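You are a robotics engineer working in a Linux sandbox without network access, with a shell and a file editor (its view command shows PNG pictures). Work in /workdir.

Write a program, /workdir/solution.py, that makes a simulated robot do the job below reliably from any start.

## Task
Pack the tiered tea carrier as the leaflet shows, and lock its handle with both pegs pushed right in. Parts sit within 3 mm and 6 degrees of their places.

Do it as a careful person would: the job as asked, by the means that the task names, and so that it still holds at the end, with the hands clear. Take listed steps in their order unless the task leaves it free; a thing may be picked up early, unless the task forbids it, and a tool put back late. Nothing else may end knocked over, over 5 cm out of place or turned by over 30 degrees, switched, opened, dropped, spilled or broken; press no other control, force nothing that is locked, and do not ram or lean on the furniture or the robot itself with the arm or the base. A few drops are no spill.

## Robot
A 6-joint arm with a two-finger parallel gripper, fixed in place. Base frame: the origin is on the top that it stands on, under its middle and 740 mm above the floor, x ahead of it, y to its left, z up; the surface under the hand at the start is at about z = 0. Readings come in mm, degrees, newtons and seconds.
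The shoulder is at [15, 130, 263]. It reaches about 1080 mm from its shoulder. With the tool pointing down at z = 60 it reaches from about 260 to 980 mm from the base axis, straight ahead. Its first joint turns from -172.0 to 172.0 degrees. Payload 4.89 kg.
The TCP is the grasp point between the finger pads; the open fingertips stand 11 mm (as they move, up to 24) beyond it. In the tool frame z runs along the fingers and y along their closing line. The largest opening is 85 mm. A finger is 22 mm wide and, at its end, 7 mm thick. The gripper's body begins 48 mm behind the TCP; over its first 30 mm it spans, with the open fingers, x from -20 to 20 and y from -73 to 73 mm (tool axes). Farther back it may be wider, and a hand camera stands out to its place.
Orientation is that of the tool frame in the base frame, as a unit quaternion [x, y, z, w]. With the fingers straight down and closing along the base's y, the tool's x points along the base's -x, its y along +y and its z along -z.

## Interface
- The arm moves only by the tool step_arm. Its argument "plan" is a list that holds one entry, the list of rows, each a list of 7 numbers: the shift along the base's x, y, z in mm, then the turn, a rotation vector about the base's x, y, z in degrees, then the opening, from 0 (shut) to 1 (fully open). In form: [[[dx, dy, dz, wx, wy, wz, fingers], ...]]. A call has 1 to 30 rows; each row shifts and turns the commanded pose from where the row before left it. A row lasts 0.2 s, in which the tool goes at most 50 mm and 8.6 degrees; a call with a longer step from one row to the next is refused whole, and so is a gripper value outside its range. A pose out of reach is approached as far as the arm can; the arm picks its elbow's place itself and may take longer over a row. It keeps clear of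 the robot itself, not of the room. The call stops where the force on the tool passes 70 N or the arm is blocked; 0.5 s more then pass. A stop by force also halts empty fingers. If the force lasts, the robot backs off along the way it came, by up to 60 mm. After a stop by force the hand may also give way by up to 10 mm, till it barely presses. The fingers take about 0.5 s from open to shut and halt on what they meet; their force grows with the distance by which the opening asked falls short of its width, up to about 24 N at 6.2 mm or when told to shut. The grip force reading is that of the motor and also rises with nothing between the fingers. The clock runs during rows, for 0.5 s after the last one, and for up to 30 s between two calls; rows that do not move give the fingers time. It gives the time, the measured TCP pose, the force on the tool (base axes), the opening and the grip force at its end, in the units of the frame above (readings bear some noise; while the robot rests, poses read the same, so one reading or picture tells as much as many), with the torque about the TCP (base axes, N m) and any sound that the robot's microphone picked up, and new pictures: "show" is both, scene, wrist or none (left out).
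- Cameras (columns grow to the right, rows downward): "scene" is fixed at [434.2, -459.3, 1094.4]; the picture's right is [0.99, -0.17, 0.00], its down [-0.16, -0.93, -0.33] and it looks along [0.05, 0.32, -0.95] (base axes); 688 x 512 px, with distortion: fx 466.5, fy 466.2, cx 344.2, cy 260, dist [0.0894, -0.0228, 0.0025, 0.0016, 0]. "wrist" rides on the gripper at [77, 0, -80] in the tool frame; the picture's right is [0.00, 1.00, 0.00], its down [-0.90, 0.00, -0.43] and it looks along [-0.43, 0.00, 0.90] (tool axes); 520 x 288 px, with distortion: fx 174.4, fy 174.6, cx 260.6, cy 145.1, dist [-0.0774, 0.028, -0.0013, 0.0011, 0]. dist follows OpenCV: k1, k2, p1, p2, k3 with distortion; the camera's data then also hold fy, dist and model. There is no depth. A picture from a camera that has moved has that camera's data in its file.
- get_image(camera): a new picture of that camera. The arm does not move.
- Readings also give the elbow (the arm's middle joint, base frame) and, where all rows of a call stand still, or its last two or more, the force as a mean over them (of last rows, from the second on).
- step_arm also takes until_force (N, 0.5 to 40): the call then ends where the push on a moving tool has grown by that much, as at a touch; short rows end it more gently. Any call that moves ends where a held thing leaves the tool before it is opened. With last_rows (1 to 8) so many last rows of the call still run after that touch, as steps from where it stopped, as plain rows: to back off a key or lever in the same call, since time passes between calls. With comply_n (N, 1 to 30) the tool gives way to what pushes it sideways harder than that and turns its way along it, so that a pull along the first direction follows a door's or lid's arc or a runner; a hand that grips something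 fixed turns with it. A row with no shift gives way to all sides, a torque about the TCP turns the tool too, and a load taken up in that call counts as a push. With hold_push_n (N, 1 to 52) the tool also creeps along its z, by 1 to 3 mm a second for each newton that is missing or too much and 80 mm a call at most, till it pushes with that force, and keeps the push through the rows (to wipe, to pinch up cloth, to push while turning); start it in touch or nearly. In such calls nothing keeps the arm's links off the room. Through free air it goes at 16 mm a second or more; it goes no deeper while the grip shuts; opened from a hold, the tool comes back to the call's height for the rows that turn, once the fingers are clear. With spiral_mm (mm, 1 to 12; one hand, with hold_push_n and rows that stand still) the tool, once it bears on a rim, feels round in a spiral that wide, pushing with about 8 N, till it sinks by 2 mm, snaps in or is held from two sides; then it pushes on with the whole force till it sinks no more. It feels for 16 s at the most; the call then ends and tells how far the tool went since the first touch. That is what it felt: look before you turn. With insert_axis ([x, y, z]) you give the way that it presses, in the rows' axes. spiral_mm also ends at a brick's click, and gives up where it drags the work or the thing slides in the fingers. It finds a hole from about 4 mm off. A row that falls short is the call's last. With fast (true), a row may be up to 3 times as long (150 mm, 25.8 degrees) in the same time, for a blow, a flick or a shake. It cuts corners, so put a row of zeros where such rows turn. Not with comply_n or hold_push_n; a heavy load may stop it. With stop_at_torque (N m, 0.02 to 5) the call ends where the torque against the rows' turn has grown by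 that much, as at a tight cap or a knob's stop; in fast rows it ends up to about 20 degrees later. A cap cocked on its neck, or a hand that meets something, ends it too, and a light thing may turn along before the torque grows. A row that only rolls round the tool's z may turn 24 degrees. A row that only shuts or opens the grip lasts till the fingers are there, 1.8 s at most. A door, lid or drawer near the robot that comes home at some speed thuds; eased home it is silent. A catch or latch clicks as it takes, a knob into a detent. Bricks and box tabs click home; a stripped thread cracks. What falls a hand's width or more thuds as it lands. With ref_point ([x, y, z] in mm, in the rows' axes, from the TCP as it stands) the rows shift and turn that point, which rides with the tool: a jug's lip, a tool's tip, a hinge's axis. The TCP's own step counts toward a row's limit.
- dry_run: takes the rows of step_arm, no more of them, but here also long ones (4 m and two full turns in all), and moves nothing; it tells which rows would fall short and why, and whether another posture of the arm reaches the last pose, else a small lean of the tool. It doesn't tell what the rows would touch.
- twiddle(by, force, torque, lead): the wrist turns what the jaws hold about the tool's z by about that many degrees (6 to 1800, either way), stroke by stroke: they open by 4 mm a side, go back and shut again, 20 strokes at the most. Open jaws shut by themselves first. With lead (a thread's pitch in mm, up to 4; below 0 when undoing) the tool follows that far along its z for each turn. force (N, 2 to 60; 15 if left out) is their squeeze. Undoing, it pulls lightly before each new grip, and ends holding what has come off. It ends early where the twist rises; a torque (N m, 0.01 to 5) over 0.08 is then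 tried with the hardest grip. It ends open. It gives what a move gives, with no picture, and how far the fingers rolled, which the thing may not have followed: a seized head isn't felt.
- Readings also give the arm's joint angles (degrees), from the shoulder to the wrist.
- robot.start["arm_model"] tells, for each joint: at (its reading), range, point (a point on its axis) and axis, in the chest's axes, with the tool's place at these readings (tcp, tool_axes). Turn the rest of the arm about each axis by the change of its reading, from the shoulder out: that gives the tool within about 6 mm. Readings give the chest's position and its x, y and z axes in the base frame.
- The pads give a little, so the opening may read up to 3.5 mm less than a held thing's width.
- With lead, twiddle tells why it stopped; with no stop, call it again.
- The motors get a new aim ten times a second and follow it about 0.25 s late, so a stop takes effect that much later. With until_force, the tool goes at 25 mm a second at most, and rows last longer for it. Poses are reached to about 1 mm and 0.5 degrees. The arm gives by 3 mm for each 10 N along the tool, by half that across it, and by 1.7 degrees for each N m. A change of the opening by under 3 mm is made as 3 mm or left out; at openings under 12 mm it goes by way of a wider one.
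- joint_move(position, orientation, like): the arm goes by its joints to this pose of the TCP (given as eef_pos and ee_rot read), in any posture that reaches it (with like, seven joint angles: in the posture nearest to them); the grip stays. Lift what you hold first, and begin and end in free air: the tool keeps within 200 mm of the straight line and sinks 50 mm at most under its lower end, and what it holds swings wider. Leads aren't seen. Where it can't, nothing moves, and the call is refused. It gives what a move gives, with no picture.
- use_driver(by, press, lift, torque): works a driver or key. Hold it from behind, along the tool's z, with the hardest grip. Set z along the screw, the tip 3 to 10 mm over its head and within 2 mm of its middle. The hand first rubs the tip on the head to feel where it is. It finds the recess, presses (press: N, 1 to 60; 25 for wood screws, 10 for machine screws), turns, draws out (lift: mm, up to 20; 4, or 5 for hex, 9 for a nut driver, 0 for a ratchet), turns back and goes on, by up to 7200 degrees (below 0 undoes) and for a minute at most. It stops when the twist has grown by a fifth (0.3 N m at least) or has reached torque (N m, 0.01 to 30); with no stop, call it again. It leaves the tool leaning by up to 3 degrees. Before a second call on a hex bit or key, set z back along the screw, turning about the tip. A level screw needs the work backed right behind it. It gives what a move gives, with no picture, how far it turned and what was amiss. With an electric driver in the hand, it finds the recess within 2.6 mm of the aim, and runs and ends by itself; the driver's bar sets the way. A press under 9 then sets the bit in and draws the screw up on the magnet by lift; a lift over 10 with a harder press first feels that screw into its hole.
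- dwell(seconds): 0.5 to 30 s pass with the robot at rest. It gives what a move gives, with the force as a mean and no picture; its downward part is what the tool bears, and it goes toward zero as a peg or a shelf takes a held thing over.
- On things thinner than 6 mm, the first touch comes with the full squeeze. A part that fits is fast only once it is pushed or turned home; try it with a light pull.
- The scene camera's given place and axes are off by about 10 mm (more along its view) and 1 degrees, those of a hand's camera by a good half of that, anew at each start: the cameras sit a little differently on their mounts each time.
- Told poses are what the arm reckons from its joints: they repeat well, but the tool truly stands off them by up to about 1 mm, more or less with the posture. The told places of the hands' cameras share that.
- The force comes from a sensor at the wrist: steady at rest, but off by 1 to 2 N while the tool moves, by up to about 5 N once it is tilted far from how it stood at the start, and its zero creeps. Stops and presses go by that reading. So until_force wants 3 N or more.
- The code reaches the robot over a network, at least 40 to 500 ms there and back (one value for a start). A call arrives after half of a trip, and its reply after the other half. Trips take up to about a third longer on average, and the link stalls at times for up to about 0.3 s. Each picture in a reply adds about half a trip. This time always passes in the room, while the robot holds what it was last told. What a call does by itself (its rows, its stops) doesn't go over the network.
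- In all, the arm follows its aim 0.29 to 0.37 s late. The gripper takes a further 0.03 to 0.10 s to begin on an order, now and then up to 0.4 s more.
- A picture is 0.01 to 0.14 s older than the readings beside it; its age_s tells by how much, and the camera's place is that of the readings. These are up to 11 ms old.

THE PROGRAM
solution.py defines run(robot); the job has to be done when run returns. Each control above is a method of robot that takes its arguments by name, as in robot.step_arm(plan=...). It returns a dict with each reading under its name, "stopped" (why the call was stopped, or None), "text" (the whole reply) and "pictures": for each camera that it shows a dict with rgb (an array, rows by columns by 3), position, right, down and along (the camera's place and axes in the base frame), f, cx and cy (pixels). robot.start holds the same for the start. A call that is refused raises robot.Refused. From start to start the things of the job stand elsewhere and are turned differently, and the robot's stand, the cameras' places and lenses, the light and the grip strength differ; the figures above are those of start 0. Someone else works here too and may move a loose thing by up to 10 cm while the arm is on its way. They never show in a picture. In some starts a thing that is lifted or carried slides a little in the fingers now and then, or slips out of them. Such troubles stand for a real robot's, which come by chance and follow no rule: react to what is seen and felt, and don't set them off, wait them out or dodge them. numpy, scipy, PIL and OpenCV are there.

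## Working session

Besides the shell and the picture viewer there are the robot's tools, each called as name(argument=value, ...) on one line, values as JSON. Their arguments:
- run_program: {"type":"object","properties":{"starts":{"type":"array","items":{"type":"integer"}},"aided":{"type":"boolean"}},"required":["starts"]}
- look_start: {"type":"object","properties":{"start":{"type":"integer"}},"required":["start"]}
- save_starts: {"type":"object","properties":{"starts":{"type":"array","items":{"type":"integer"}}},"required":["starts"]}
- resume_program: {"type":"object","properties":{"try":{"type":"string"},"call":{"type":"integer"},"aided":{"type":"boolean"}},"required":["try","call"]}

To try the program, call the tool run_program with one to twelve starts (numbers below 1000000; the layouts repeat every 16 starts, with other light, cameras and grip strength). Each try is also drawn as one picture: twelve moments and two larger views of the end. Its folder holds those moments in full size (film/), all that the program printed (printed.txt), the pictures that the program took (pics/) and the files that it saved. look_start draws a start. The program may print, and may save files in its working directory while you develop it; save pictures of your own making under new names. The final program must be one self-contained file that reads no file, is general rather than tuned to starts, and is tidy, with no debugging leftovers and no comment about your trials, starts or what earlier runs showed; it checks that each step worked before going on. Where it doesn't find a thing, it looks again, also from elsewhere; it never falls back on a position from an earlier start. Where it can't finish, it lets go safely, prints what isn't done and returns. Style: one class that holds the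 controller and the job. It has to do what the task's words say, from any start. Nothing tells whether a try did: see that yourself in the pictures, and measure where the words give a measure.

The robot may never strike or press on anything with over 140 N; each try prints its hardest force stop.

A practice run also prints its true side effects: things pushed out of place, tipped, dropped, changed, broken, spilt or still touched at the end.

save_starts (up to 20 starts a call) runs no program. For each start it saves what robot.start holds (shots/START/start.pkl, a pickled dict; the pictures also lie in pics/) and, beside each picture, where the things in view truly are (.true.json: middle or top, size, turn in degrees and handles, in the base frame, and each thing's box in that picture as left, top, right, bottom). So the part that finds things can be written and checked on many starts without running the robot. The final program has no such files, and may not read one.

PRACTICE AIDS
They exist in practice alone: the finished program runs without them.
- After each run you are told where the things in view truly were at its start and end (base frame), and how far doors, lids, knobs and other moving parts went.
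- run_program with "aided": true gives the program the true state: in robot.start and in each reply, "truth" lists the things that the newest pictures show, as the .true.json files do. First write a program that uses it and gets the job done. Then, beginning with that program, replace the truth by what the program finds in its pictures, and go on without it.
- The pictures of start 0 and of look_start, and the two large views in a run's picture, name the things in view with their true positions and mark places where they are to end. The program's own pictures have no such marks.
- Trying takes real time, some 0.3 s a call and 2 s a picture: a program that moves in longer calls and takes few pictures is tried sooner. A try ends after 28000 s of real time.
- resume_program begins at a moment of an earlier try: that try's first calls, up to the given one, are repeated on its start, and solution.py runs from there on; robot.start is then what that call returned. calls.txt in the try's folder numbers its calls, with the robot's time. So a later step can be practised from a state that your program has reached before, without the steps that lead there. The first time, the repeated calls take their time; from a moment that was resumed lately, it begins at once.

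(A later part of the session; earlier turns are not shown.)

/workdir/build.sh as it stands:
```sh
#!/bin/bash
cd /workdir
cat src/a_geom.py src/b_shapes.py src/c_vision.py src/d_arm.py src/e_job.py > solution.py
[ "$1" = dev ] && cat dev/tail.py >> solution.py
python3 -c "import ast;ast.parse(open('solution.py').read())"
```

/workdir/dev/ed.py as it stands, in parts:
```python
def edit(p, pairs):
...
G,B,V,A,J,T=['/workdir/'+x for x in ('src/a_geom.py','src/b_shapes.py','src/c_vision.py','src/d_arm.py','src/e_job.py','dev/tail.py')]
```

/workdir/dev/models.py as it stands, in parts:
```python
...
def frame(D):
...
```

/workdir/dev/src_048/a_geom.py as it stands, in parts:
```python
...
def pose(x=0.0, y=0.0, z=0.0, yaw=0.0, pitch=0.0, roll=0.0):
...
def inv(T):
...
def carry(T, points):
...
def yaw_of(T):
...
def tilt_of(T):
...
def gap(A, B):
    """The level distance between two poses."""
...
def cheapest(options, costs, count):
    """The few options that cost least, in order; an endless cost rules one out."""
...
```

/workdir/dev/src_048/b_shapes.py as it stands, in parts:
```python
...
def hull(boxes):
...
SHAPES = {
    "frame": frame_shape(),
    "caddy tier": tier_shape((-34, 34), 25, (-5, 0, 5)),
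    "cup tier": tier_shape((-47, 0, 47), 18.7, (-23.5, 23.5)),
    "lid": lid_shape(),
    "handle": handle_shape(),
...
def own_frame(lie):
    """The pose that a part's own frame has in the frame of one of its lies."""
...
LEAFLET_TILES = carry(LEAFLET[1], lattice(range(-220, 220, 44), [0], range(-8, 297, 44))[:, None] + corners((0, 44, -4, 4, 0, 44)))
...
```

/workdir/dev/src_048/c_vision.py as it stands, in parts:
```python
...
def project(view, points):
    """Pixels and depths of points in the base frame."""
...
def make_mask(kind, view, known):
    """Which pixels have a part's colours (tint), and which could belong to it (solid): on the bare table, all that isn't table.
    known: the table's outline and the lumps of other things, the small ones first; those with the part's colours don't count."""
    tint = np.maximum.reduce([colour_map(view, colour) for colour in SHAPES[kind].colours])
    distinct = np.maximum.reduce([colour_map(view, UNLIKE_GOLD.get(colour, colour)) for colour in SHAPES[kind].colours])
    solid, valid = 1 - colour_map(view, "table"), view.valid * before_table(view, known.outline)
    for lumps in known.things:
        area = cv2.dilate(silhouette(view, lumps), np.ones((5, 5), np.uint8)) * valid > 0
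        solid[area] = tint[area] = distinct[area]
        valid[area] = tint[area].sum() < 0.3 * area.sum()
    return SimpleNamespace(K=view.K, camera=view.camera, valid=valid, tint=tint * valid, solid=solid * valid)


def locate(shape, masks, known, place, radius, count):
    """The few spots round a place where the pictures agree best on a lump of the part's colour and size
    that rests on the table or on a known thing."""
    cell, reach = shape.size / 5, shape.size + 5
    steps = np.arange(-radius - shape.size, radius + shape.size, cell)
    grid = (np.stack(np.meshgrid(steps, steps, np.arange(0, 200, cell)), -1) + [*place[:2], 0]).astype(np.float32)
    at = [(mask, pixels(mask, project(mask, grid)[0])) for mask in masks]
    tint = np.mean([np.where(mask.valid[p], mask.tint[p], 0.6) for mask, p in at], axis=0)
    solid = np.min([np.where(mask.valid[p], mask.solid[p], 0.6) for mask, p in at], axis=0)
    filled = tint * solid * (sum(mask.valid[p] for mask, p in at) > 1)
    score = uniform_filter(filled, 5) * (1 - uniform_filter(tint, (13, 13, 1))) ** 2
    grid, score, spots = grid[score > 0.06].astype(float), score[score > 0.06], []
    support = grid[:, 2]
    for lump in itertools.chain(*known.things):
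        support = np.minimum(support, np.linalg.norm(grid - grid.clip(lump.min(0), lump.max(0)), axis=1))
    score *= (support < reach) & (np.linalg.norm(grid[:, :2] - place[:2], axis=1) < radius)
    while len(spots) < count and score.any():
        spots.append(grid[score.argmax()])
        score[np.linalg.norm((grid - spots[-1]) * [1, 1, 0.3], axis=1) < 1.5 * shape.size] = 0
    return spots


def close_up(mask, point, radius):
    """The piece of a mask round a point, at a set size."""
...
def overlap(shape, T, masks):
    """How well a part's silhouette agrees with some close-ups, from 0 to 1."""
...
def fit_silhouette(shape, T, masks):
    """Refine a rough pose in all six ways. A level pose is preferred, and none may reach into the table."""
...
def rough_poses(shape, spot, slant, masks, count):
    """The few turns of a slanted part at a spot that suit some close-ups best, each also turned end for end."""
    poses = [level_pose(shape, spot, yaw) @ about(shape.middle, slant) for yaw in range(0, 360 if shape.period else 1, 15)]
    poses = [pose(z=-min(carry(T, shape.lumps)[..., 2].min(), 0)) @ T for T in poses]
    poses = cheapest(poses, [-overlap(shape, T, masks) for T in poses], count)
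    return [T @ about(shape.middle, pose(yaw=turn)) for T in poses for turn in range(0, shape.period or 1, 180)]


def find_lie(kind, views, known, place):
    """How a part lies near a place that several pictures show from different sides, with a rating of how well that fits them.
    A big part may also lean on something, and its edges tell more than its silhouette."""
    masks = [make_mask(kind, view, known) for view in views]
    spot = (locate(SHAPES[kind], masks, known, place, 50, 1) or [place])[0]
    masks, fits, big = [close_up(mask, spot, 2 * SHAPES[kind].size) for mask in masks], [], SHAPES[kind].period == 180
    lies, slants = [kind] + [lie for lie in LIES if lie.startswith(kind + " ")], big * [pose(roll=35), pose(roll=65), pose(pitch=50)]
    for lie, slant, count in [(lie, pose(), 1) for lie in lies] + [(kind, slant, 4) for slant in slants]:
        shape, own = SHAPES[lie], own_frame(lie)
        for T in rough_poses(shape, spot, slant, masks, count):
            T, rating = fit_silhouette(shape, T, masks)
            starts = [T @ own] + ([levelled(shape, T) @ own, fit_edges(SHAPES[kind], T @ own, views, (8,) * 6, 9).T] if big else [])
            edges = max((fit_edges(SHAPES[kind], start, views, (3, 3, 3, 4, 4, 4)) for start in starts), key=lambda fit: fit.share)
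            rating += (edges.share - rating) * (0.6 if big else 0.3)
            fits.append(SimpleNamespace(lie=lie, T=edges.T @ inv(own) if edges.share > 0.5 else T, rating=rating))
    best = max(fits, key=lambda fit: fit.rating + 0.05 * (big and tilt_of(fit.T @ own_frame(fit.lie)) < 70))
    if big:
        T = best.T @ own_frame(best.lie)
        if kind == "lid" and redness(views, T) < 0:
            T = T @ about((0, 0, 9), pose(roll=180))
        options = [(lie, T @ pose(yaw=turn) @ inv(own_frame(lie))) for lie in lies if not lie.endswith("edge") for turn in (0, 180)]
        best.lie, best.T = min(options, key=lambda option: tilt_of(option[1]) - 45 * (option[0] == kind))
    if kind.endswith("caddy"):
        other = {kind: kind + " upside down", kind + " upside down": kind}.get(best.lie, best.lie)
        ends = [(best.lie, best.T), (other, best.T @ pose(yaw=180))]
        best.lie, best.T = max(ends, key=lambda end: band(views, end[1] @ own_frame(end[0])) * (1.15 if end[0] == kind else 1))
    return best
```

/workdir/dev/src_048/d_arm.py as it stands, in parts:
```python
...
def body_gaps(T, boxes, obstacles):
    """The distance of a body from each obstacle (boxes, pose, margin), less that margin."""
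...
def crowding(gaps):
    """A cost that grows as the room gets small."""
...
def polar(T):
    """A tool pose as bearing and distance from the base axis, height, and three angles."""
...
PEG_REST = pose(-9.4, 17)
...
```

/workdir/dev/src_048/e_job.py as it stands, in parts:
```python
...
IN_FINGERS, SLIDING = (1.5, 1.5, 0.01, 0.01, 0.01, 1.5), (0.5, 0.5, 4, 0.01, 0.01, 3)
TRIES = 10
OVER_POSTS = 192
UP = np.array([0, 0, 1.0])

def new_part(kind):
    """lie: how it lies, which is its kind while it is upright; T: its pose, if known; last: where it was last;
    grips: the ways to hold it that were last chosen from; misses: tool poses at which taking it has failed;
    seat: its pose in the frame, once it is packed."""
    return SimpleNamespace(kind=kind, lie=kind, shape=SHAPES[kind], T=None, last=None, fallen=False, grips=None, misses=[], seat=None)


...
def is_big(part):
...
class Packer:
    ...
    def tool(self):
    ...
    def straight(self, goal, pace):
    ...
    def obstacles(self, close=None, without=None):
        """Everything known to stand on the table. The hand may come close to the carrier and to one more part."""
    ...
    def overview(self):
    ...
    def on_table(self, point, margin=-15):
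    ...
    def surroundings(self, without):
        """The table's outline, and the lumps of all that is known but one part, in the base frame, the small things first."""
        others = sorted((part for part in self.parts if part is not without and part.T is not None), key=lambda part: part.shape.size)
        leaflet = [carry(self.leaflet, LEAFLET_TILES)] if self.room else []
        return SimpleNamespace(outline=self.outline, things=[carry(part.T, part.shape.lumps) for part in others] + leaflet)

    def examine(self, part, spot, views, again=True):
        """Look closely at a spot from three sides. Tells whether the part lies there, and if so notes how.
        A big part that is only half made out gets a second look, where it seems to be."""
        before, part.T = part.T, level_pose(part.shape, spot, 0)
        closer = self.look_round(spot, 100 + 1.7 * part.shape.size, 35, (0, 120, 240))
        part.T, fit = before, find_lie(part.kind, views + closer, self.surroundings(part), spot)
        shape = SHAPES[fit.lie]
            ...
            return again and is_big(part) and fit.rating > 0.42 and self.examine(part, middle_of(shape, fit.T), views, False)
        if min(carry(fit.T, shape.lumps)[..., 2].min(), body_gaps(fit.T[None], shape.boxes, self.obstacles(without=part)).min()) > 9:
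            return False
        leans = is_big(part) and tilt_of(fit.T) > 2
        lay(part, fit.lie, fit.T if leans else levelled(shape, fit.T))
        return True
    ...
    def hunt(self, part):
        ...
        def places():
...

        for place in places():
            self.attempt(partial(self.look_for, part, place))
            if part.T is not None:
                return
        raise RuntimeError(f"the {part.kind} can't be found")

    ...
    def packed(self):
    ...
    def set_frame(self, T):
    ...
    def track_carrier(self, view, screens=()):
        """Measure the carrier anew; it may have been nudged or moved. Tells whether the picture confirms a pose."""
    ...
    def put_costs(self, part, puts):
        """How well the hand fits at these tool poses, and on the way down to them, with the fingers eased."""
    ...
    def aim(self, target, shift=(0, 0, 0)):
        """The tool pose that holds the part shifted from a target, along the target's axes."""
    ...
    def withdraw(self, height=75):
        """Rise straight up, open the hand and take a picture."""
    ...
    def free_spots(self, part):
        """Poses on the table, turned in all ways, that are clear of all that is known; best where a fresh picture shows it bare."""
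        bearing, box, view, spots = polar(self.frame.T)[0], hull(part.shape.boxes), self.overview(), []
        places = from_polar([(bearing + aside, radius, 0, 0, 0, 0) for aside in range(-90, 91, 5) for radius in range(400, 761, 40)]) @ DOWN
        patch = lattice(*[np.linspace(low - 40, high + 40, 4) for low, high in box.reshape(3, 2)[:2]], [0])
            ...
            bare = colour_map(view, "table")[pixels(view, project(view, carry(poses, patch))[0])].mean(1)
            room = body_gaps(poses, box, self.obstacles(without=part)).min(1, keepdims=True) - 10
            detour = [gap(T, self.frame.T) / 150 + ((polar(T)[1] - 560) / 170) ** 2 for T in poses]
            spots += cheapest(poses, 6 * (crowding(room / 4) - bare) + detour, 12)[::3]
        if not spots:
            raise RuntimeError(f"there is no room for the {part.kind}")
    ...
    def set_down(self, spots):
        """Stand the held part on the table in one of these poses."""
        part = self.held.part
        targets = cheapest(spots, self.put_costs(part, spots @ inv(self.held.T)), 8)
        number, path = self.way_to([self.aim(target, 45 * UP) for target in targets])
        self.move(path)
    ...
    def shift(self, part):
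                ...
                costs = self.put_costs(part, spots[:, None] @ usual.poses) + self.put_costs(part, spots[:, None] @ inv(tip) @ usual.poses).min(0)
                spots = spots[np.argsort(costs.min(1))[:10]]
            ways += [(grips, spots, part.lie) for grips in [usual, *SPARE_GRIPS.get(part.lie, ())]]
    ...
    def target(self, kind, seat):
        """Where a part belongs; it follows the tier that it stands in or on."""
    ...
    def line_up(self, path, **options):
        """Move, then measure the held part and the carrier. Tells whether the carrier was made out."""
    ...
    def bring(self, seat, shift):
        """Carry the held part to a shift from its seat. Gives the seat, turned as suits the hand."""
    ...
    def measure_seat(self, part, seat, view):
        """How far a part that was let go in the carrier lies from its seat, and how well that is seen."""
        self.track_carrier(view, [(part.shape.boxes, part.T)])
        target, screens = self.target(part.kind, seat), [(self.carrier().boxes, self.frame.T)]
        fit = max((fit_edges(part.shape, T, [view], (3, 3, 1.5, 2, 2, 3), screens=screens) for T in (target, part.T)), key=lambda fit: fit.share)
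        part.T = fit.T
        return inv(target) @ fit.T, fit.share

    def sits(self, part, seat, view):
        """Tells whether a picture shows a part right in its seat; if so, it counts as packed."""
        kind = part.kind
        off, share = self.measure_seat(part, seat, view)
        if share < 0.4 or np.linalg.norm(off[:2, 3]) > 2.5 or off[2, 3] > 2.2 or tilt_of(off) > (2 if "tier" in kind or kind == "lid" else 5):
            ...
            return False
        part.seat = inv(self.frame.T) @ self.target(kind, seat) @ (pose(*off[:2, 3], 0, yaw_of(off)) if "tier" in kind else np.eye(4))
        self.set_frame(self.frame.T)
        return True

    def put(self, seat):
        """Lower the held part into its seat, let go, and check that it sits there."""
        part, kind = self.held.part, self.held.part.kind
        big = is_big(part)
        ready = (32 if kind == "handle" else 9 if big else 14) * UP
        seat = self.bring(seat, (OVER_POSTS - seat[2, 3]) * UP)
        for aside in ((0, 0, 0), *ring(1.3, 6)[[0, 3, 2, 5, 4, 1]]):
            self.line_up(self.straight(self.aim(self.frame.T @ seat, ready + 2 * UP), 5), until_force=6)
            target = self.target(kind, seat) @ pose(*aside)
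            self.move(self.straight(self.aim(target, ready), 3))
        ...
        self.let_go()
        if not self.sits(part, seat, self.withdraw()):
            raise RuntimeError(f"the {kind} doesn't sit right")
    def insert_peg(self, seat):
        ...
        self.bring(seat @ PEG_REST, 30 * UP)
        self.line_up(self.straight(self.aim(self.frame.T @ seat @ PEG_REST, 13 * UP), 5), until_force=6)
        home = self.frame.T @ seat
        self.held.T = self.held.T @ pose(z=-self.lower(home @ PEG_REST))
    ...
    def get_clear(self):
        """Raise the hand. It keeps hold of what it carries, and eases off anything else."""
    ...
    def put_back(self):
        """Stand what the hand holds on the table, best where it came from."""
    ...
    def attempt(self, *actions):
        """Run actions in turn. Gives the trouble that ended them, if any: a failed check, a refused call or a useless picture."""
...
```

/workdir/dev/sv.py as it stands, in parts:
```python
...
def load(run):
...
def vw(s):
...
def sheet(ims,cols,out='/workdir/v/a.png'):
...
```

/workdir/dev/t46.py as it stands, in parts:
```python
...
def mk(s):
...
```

```bash
cd /workdir; python3 - <<'E'
exec(open('/workdir/dev/ed.py').read())
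edit(J,[
# --- seat measurement
('''        """How far a part that was let go in the carrier lies from its seat, and how well that is seen."""
        self.track_carrier(view, [(part.shape.boxes, part.T)])
''','''        """How far a part that was let go in the carrier lies from its seat, and how well that is seen.
        A big part hides most of the carrier, whose earlier pose is kept if the part agrees with it better."""
        before, expected = self.frame.T, self.target(part.kind, seat)
        self.track_carrier(view, [(part.shape.boxes, part.T)])
'''),
('''        part.T = fit.T
        return inv(target) @ fit.T, fit.share
''','''        part.T = fit.T
        if is_big(part) and gap(expected, fit.T) < gap(target, fit.T) - 0.7:
            self.set_frame(before)
        return inv(self.target(part.kind, seat)) @ fit.T, fit.share
'''),
('''        """Tells whether a picture shows a part right in its seat; if so, it counts as packed."""
''','''        """Tells whether a picture shows a part right in its seat; if so, it counts as packed.
        A tier has little play, so the rest of its offset is an error in the carrier's pose."""
'''),
('''        part.seat = inv(self.frame.T) @ self.target(kind, seat) @ (pose(*off[:2, 3], 0, yaw_of(off)) if "tier" in kind else np.eye(4))
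        self.set_frame(self.frame.T)
        return True
''','''        target, off = self.target(kind, seat), np.r_[off[:2, 3], 0, yaw_of(off)] * ("tier" in kind)
        part.seat = inv(self.frame.T) @ target @ pose(*(off / 2).clip(-PLAY, PLAY))
        self.set_frame(target @ pose(*off) @ inv(part.seat))
        return True

    def descend(self, place, shift):
        """Lower the held part to a shift from a place in the carrier, and line it up there.
        A big part that catches on a post turns in the fingers, so it is put back to be taken afresh."""
        part = self.held.part
        if trouble := self.attempt(partial(self.line_up, self.straight(self.aim(place, shift), 5), until_force=6)):
            if is_big(part):
                part.snags += 1
                self.get_clear()
                self.put_back()
            raise trouble
'''),
('''        """Lower the held part into its seat, let go, and check that it sits there."""
        part, kind = self.held.part, self.held.part.kind
        big = is_big(part)
''','''        """Lower the held part into its seat, let go, and check that it sits there. After snags it is aimed a little aside."""
        part, kind = self.held.part, self.held.part.kind
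        big, sidestep = is_big(part), pose(SIDESTEPS[part.snags % len(SIDESTEPS)])
'''),
("seat = self.bring(seat, (OVER_POSTS - seat[2, 3]) * UP)","seat = self.bring(sidestep @ seat, (OVER_POSTS - seat[2, 3]) * UP)"),
("            self.line_up(self.straight(self.aim(self.frame.T @ seat, ready + 2 * UP), 5), until_force=6)\n","            self.descend(self.frame.T @ seat, ready + 2 * UP)\n"),
("        if not self.sits(part, seat, self.withdraw()):","        if not self.sits(part, inv(sidestep) @ seat, self.withdraw()):"),
("        self.line_up(self.straight(self.aim(self.frame.T @ seat @ PEG_REST, 13 * UP), 5), until_force=6)\n","        self.descend(self.frame.T @ seat @ PEG_REST, 13 * UP)\n"),
("TRIES = 10\nOVER_POSTS = 192\n","TRIES, HUNTS = 10, 3\nOVER_POSTS, PLAY = 192, 0.7\nSIDESTEPS = (0, 0, -2, 2, -3.5, 3.5)\n"),
('''    seat: its pose in the frame, once it is packed."""
    return SimpleNamespace(kind=kind, lie=kind, shape=SHAPES[kind], T=None, last=None, fallen=False, grips=None, misses=[], seat=None)
''','''    snags: how often it has caught on a post; hunts: how often it was sought in vain; seat: its pose in the frame, once it is packed."""
    return SimpleNamespace(kind=kind, lie=kind, shape=SHAPES[kind], T=None, last=None, fallen=False,
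                           grips=None, misses=[], snags=0, hunts=0, seat=None)
'''),
('''        for place in places():
            self.attempt(partial(self.look_for, part, place))
            if part.T is not None:
                return
''','''        for place in places() if part.hunts < HUNTS else ():
            self.attempt(partial(self.look_for, part, place))
            if part.T is not None:
                return
        part.hunts += 1
'''),
# --- supports
('''        """The table's outline, and the lumps of all that is known but one part, in the base frame, the small things first."""
        others = sorted((part for part in self.parts if part is not without and part.T is not None), key=lambda part: part.shape.size)
        leaflet = [carry(self.leaflet, LEAFLET_TILES)] if self.room else []
        return SimpleNamespace(outline=self.outline, things=[carry(part.T, part.shape.lumps) for part in others] + leaflet)
''','''        """The table's outline, and the lumps of the leaflet and of all known parts but one, in the base frame, the small ones first."""
        others = sorted((part for part in self.parts if part is not without and part.T is not None), key=lambda part: part.shape.size)
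        return SimpleNamespace(outline=self.outline, parts=[carry(part.T, part.shape.lumps) for part in others],
                               leaflet=[carry(self.leaflet, LEAFLET_TILES)] if self.room else [])
'''),
('''        if min(carry(fit.T, shape.lumps)[..., 2].min(), body_gaps(fit.T[None], shape.boxes, self.obstacles(without=part)).min()) > 9:
            return False
''','''        supports = self.obstacles(without=part)[len(self.room):]
        if body_gaps(fit.T[None], shape.boxes, supports).min(initial=carry(fit.T, shape.lumps)[..., 2].min()) > 9:
            return False
'''),
# --- free spots
('''        """Poses on the table, turned in all ways, that are clear of all that is known; best where a fresh picture shows it bare."""
        bearing, box, view, spots = polar(self.frame.T)[0], hull(part.shape.boxes), self.overview(), []
''','''        """Poses on the table, turned in all ways, that are clear of all that is known; best on the way from the part
        to the carrier, well away from the leaflet and the table's edge, and where a fresh picture shows the table bare."""
        bearing, box, view, spots = polar(self.frame.T)[0], hull(part.shape.boxes), self.overview(), []
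        here = self.tool() if self.held else part.T
'''),
('''            room = body_gaps(poses, box, self.obstacles(without=part)).min(1, keepdims=True) - 10
            detour = [gap(T, self.frame.T) / 150 + ((polar(T)[1] - 560) / 170) ** 2 for T in poses]
            spots += cheapest(poses, 6 * (crowding(room / 4) - bare) + detour, 12)[::3]
''','''            gaps = body_gaps(poses, box, self.obstacles(without=part))
            costs = 6 * (crowding((gaps.min(1, keepdims=True) - 10) / 4) - bare) + 3 * crowding(gaps[:, :max(len(self.room), 1)] / 16)
            costs += [(gap(T, here) + gap(T, self.frame.T)) / 200 + ((polar(T)[1] - 560) / 170) ** 2
                      + 2 * (not self.on_table(T[:3, 3], 130)) for T in poses]
            spots += cheapest(poses, costs, 12)[::3]
'''),
('''        """Stand the held part on the table in one of these poses."""
        part = self.held.part
        targets = cheapest(spots, self.put_costs(part, spots @ inv(self.held.T)), 8)
''','''        """Stand the held part on the table in one of these poses, best a near one."""
        part = self.held.part
        targets = cheapest(spots, self.put_costs(part, spots @ inv(self.held.T)) + [gap(T, self.tool()) / 300 for T in spots], 8)
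'''),
("spots = spots[np.argsort(costs.min(1))[:10]]","spots = spots[np.argsort(costs.min(1) + [gap(T, part.T) / 300 for T in spots])[:10]]"),
])
edit(V,[
('''    known: the table's outline and the lumps of other things, the small ones first; those with the part's colours don't count."""''',
 '''    known: the table's outline and the lumps of other parts and of the leaflet; those with the part's colours don't count."""'''),
("    for lumps in known.things:\n        area","    for lumps in known.parts + known.leaflet:\n        area"),
('''def locate(shape, masks, known, place, radius, count):
    """The few spots round a place where the pictures agree best on a lump of the part's colour and size
    that rests on the table or on a known thing."""''','''def unsupported(points, known):
    """How far points are from the table or a known part."""
    distance = points[:, 2]
    for lump in itertools.chain(*known.parts):
        distance = np.minimum(distance, np.linalg.norm(points - points.clip(lump.min(0), lump.max(0)), axis=1))
    return distance


def locate(shape, masks, known, place, radius, count):
    """The few spots round a place where the pictures agree best on a lump of the part's colour and size
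    that rests on the table or on a known part."""'''),
('''    support = grid[:, 2]
    for lump in itertools.chain(*known.things):
        support = np.minimum(support, np.linalg.norm(grid - grid.clip(lump.min(0), lump.max(0)), axis=1))
    score *= (support < reach) &''','''    score *= (unsupported(grid, known) < reach) &'''),
])
E
sed -n 1,200p dev/ed.py | head -20; cd dev; python3 - <<'E'
import glob,pickle,collections
for f in sorted(glob.glob('/workdir/runs/0[2-4]*/snaps.pkl')):
    t=open(f.replace('snaps.pkl','log.txt')).read()
    n=sum(1 for l in t.splitlines() if 'EXAM' in l and 'true tilt' in l and any(k in l for k in ('cup ','caddy','peg')) and 'tier' not in l)
    if n: print(f.split('/')[-2],n,end='; ')
E
grep -h EXAM ../runs/048_start50004/log.txt; grep -h EXAM ../runs/04[4-8]*/log.txt | grep -v -E "tier|lid|handle" | awk '{for(i=1;i<=NF;i++) if($i=="z") print $(i+1)}' | sort -n | uniq -c | awk '{printf "%s:%s ",$2,$1}'
```

```text
def edit(p, pairs):
    s=open(p).read()
    for a,b in pairs:
        assert s.count(a)==1,(p,s.count(a),a[:70])
        s=s.replace(a,b)
    open(p,'w').write(s)
def between(p,start,end,new):
    s=open(p).read(); i=s.index(start); j=s.index(end,i) if end else len(s)
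    open(p,'w').write(s[:i]+new+s[j:])
G,B,V,A,J,T=['/workdir/'+x for x in ('src/a_geom.py','src/b_shapes.py','src/c_vision.py','src/d_arm.py','src/e_job.py','dev/tail.py')]
020_start0 6; 020_start1 11; 020_start4 3; 020_start6 14; 020_start8 14; 021_start40 1; 021_start41 2; 022_start49 5; 022_start50 9; 022_start54 8; 022_start56 12; 022_start57 13; 025_start56 2; 028_start21 3; 035_start17 1; 035_start19 5; 035_start28 5; [68]  EXAM green caddy upside down 4 r0.92 tilt 179 z -1 None
[95]  EXAM green caddy upside down 4 r0.66 tilt 168 z 7 None
[125]  EXAM green caddy upside down 4 r0.91 tilt 179 z -1 None
[153]  EXAM green caddy upside down 4 r0.68 tilt 179 z 6 None
[174]  EXAM green caddy on its side 4 r0.91 tilt 89 z 0 None
[203]  EXAM green caddy on its side 4 r0.88 tilt 88 z 0 None
[234]  EXAM green caddy 4 r0.83 tilt 1 z -1 None
-1:11 -0:38 0:27 1:11 2:3 3:4 4:4 5:1 6:1 7:2 11:1 12:2 13:1 14:2 15:2 16:1 18:1 21:2 22:1 23:1 25:1 26:4 27:1 29:3 30:1 31:3 32:2 33:2 34:1 35:2 40:1 42:1 43:3 44:1 45:1 47:1 49:1 50:2 51:3 52:1 54:1 57:1 59:3 60:1 61:1 62:1 64:1 65:1 66:1 77:1 84:1 94:1 96:3 98:1 99:1 100:1 101:1 104:1 109:2 110:3 111:2 112:1 115:1 126:1 130:1 149:1 164:1 165:1 168:1 177:1 178:1 184:1 185:1 188:1 197:1 242:1 264:1 
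```

```bash
cd /workdir/dev; cat > t58.py <<'E'
from t46 import *
S=load('048_start50004'); ims=[]
for call in (95,153):
    i=[i for i,s in enumerate(S) if 'examine' in s and s['call']==call][0]
    kind,n,place,_=S[i]['examine']
    p=mk(S[i]); part=[q for q in p.parts if q.kind==kind][0]; known=p.surroundings(part)
    views=[vw(S[i-5])]+[vw(s) for s in S[i-2:i+1]]
    masks=[make_mask(kind,v,known) for v in views]; spot=locate(SHAPES[kind],masks,known,place,50,1)[0]; print(place,spot)
    masks=[close_up(m,spot,2*SHAPES[kind].size) for m in masks]
    for lie in (kind,kind+' on its side'):
        sh=SHAPES[lie]
        for T in rough_poses(sh,spot,pose(),masks,4)[::2]:
            o=overlap(sh,T,masks); T2,r=fit_silhouette(sh,T,masks); print(lie,round(yaw_of(T)),round(T[2,3]),round(o,2),'->',round(yaw_of(T2)),round(tilt_of(T2)),round(T2[2,3]),round(r,2))
    for v,m in zip(views,masks):
        u=project(v,spot[None])[0][0]; z=cv2.getRectSubPix(v.rgb,(90,90),tuple(map(float,u))); ims.append(cv2.resize(z.clip(0,255).astype(np.uint8)[...,::-1],(220,220)))
sheet(ims,4)
E
python3 t58.py
```

```text
[592.9175415  276.67312622  28.87801933] [589.12237549 267.10235596  28.87801933]
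green caddy 0 12 0.67 -> -1 12 7 0.82
green caddy on its side -120 5 0.7 -> -100 0 2 0.76
green caddy on its side 60 5 0.7 -> 54 18 5 0.78
green caddy on its side -30 5 0.69 -> -30 1 1 0.91
green caddy on its side 150 5 0.69 -> 149 0 1 0.91
[396.46502686 444.10198975  28.87801933] [398.44546509 440.30682373  28.87801933]
green caddy 0 12 0.7 -> 0 2 6 0.82
green caddy on its side 180 5 0.74 -> -173 8 2 0.79
green caddy on its side 0 5 0.74 -> 3 10 2 0.79
green caddy on its side -165 5 0.74 -> -176 12 3 0.79
green caddy on its side 15 5 0.73 -> 6 11 3 0.79
```

View /workdir/v/a.png

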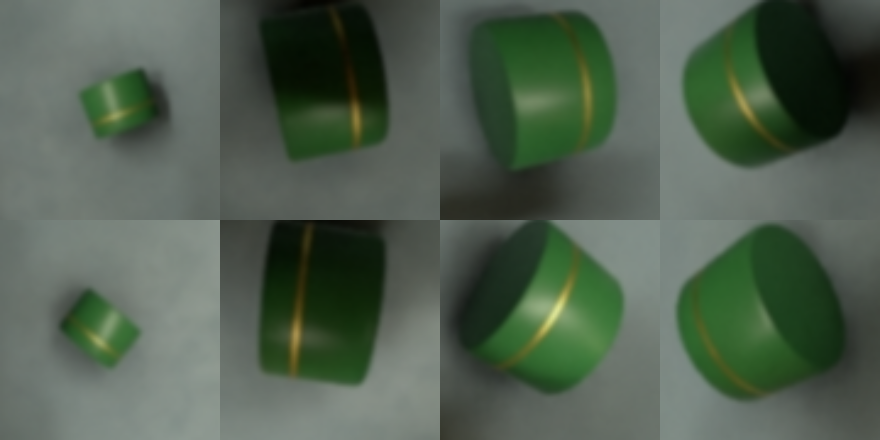

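```bash
cd /workdir; python3 - <<'E'
exec(open('/workdir/dev/ed.py').read())
edit(V,[
('''    """The few turns of a slanted part at a spot that suit some close-ups best, each also turned end for end."""''',
 '''    """The few turns of a slanted part at a spot that suit some close-ups best, each also end for end and, for a round part, crosswise."""'''),
("for turn in range(0, shape.period or 1, 180)]","for turn in range(0, shape.period or 1, 180 if len(shape.lumps) > 1 else 90)]"),
('''            rating += (edges.share - rating) * (0.6 if big else 0.3)
            fits.append(SimpleNamespace(lie=lie, T=edges.T @ inv(own) if edges.share > 0.5 else T, rating=rating))
''','''            T = edges.T @ inv(own) if edges.share > 0.5 else T
            hovering = 0 if big else np.clip(unsupported(carry(T, np.vstack(shape.lumps)), known).min() - 3, 0, 5)
            fits.append(SimpleNamespace(lie=lie, T=T, rating=rating + (edges.share - rating) * (0.6 if big else 0.3) - 0.02 * hovering))
'''),
])
edit(J,[
('''            gaps = body_gaps(poses, box, self.obstacles(without=part))
            costs = 6 * (crowding((gaps.min(1, keepdims=True) - 10) / 4) - bare) + 3 * crowding(gaps[:, :max(len(self.room), 1)] / 16)
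''','''            gaps = body_gaps(poses, box, self.obstacles(without=part))
            costs = 6 * (crowding((gaps.min(1, keepdims=True) - 10) / 4) - bare) + 3 * np.exp(-gaps[:, :len(self.room)] / 110).sum(1)
''')])
E
cat > dev/t59.py <<'E'
from t46 import *
import sys
old={}; exec(''.join(open(f'/workdir/dev/src_048/{n}.py').read() for n in ('a_geom','b_shapes','c_vision','d_arm','e_job')),old)
for run in sys.argv[1:]:
    S=load(run)
    for i,s in enumerate(S):
        if 'examine' not in s or len(s['examine'])<4: continue
        kind,n,place,t=s['examine']
        if SHAPES[kind].period==180 or n<4 or (t is None and '048' not in run): continue
        try: p=mk(s)
        except Exception as e: print(run,'skip',e); break
        part=[q for q in p.parts if q.kind==kind and q.seat is None and q.T is None] or [q for q in p.parts if q.kind==kind and q.seat is None]
        known=p.surroundings(part[0]); known.things=known.parts+known.leaflet
        views=[vw(x) for x in S[i-2:i+1]]
        a,b=old['find_lie'](kind,views,known,place),find_lie(kind,views,known,place)
        def d(f):
            O=f.T@own_frame(f.lie); e=t and np.linalg.norm(carry(O,SHAPES[kind].middle[None])[0]-t['centre'])
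            return f"{f.lie} r{f.rating:.2f} t{tilt_of(O):.0f} z{f.T[2,3]:.0f} e{e or 0:.0f}"
        same=a.lie==b.lie and (a.rating>0.55)==(b.rating>0.55)
        if not same and max(a.rating,b.rating)>0.5: print(run,s['call'],d(a),'=>',d(b),'| true',t and (t['tilt'],t['centre'][2]),flush=True)
        else: print('.',end='',flush=True)
E
cd dev; (timeout 500 python3 t59.py 048_start50004 022_start49 022_start50 022_start54 035_start19 035_start28 028_start21 > /tmp/a.txt 2>&1 &); timeout 500 python3 t59.py 022_start56 022_start57 025_start56 021_start41 020_start6 > /tmp/b.txt 2>&1; sleep 20; cat /tmp/a.txt; echo; cat /tmp/b.txt
```

```text
.048_start50004 95 green caddy upside down r0.66 t180 z6 e0 => green caddy on its side r0.89 t90 z0 e0 | true None
.048_start50004 153 green caddy upside down r0.68 t180 z7 e0 => green caddy on its side r0.93 t89 z0 e0 | true None
...................................028_start21 328 peg on its left side r0.60 t89 z55 e60 => peg on its left side r0.50 t89 z55 e60 | true (3, 10.0)
.
...........................................
```

```bash
cd /workdir; cat > dev/hook_bias.py <<'E'
_aim=Packer.aim; _off=Packer.offset
def _bias(self,target):
    b={'caddy tier':3.5,'cup tier':-3.5,'lid':3.5}.get(self.held.part.kind,0)*(gap(target,self.frame.T)<20)
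    return pose(*(self.frame.T[:3,0]*b))
Packer.aim=lambda self,target,shift=(0,0,0): _bias(self,target)@_aim(self,target,shift)
E
cp dev/hook_bias.py dev/hook.py; ./build.sh dev
```

```text
(no output)
```

run_program(starts=[100,103], aided=true)

```text
start 100: the program ran to its end; ended at 1084 s after 434 calls; force stops 0; side effects: none; picture: runs/050_start100/film.png
truly, at the start (base frame, mm): carrier frame middle [543.0, 62.0, 84.0], turned 145.0 degrees; caddy tier middle [351.0, 172.0, 26.0], turned -109.0 degrees; green tea caddy middle [231.0, 262.0, 17.0], turned -46.0 degrees; yellow tea caddy middle [196.0, 378.0, 17.0], turned -78.0 degrees; cup tier middle [248.0, -25.0, 26.0], turned -29.0 degrees; tasting cup middle [639.0, -411.0, 17.0], turned -139.0 degrees; tasting cup middle [766.0, -393.0, 17.0], turned -90.0 degrees; tasting cup middle [824.0, -341.0, 17.0], turned 43.0 degrees; carrier lid middle [685.0, -106.0, 16.0], turned 85.0 degrees; carrier handle middle [389.0, -279.0, 26.0], turned 127.0 degrees; locking peg middle [554.0, -251.0, 10.0], turned 178.0 degrees; locking peg middle [617.0, -335.0, 10.0], turned -8.0 degrees
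truly, at the end (base frame, mm): carrier frame middle [512.0, -18.0, 84.0], turned 145.0 degrees; caddy tier middle [512.0, -18.0, 39.0], turned 145.0 degrees; cup tier middle [512.0, -18.0, 85.0], turned -35.0 degrees; carrier lid middle [512.0, -18.0, 121.0], turned 145.0 degrees; carrier handle middle [512.0, -17.0, 165.0], turned 145.0 degrees; locking peg middle [585.0, -68.0, 161.0], turned -35.0 degrees; locking peg middle [439.0, 33.0, 161.0], turned 145.0 degrees

start 103: the program ran to its end; ended at 1132 s after 429 calls; force stops 0; side effects: none; picture: runs/050_start103/film.png
truly, at the start (base frame, mm): carrier frame middle [454.0, -368.0, 84.0], turned -161.0 degrees; caddy tier middle [466.0, -166.0, 26.0], turned -82.0 degrees; green tea caddy middle [2.0, -381.0, 17.0], turned 154.0 degrees; yellow tea caddy middle [326.0, -173.0, 17.0], turned 177.0 degrees; cup tier middle [212.0, -228.0, 26.0], turned -87.0 degrees; tasting cup middle [296.0, -954.0, 17.0], turned 171.0 degrees; tasting cup middle [105.0, -877.0, 17.0], turned -33.0 degrees; tasting cup middle [12.0, -676.0, 17.0], turned 92.0 degrees; carrier lid middle [318.0, -625.0, 16.0], turned -7.0 degrees; carrier handle middle [118.0, -459.0, 26.0], turned -111.0 degrees; locking peg middle [244.0, -510.0, 10.0], turned 120.0 degrees; locking peg middle [285.0, -738.0, 10.0], turned 83.0 degrees
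truly, at the end (base frame, mm): carrier frame middle [456.0, -367.0, 84.0], turned -161.0 degrees; caddy tier middle [456.0, -367.0, 39.0], turned 19.0 degrees; cup tier middle [457.0, -367.0, 85.0], turned 19.0 degrees; carrier lid middle [456.0, -367.0, 121.0], turned -161.0 degrees; carrier handle middle [456.0, -367.0, 165.0], turned -161.0 degrees; locking peg middle [373.0, -396.0, 161.0], turned -161.0 degrees; locking peg middle [540.0, -338.0, 161.0], turned 19.0 degrees
```

```bash
cd /workdir; rm dev/hook.py; for s in 100 103; do echo == $s; grep -E "TROUBLE|SEAT (cup tier|caddy tier|lid)|slid|real" runs/050_start$s/log.txt | cut -c1-75; done
```

```text
== 100
[37] TROUBLE the carrier has been moved
[55]  SEAT caddy tier (-2.3 0.5 -0.4)(-0.3 -0.2 -0.2) 0.94
[103] TROUBLE the arm was stopped (stopped in row 11: the force on the tool
[113] TROUBLE the arm was stopped (stopped in row 11: the force on the tool
[130] TROUBLE the arm was stopped (stopped in row 15: the force on the tool
[140] TROUBLE the arm was stopped (stopped in row 15: the force on the tool
[157] TROUBLE the arm was stopped (stopped in row 23: the force on the tool
[166] TROUBLE the arm was stopped (stopped in row 23: the force on the tool
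[188]  SEAT cup tier (1.0 -0.8 -0.3)(-0.1 -0.2 -0.2) 0.95
[251] TROUBLE the arm was stopped (stopped in row 16: the force on the tool
[261] TROUBLE the arm was stopped (stopped in row 16: the force on the tool
[278] TROUBLE the arm was stopped (stopped in row 16: the force on the tool
[288] TROUBLE the arm was stopped (stopped in row 16: the force on the tool
[305] TROUBLE the arm was stopped (stopped in row 16: the force on the tool
[315] TROUBLE the arm was stopped (stopped in row 16: the force on the tool
[332] TROUBLE the arm was stopped (stopped in row 16: the force on the tool
[342] TROUBLE the arm was stopped (stopped in row 16: the force on the tool
[364]  SEAT lid (-0.9 -0.0 0.5)(-0.0 -0.1 -0.1) 0.94
[434] real 1289 cpu 114
== 103
[36] TROUBLE the arm was stopped (stopped in row 3: the force on the tool c
[46] TROUBLE the arm was stopped (stopped in row 3: the force on the tool c
[62] TROUBLE the arm was stopped (stopped in row 14: the force on the tool 
[73] TROUBLE the arm was stopped (stopped in row 14: the force on the tool 
[101]  SEAT caddy tier (0.3 -0.2 0.3)(-0.1 -0.0 0.3) 0.89
[149] TROUBLE the arm was stopped (stopped in row 10: the force on the tool
[159] TROUBLE the arm was stopped (stopped in row 10: the force on the tool
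[176] TROUBLE the arm was stopped (stopped in row 22: the force on the tool
[185] TROUBLE the arm was stopped (stopped in row 22: the force on the tool
[202] TROUBLE the arm was stopped (stopped in row 12: the force on the tool
[212] TROUBLE the arm was stopped (stopped in row 12: the force on the tool
[234]  SEAT cup tier (-0.4 -0.0 -0.0)(0.1 0.2 0.1) 0.90
[298] TROUBLE the arm was stopped (stopped in row 16: the force on the tool
[309] TROUBLE the arm was stopped (stopped in row 16: the force on the tool
[326] TROUBLE the arm was stopped (stopped in row 16: the force on the tool
[336] TROUBLE the arm was stopped (stopped in row 16: the force on the tool
[358]  SEAT lid (-0.7 -0.3 -0.9)(0.0 -0.2 0.0) 0.93
[429] real 1337 cpu 123
```

```bash
cd /workdir; ls dev/hook.py 2>&1; ./build.sh dev; cp -r src dev/src_051
```

```text
ls: cannot access 'dev/hook.py': No such file or directory
```

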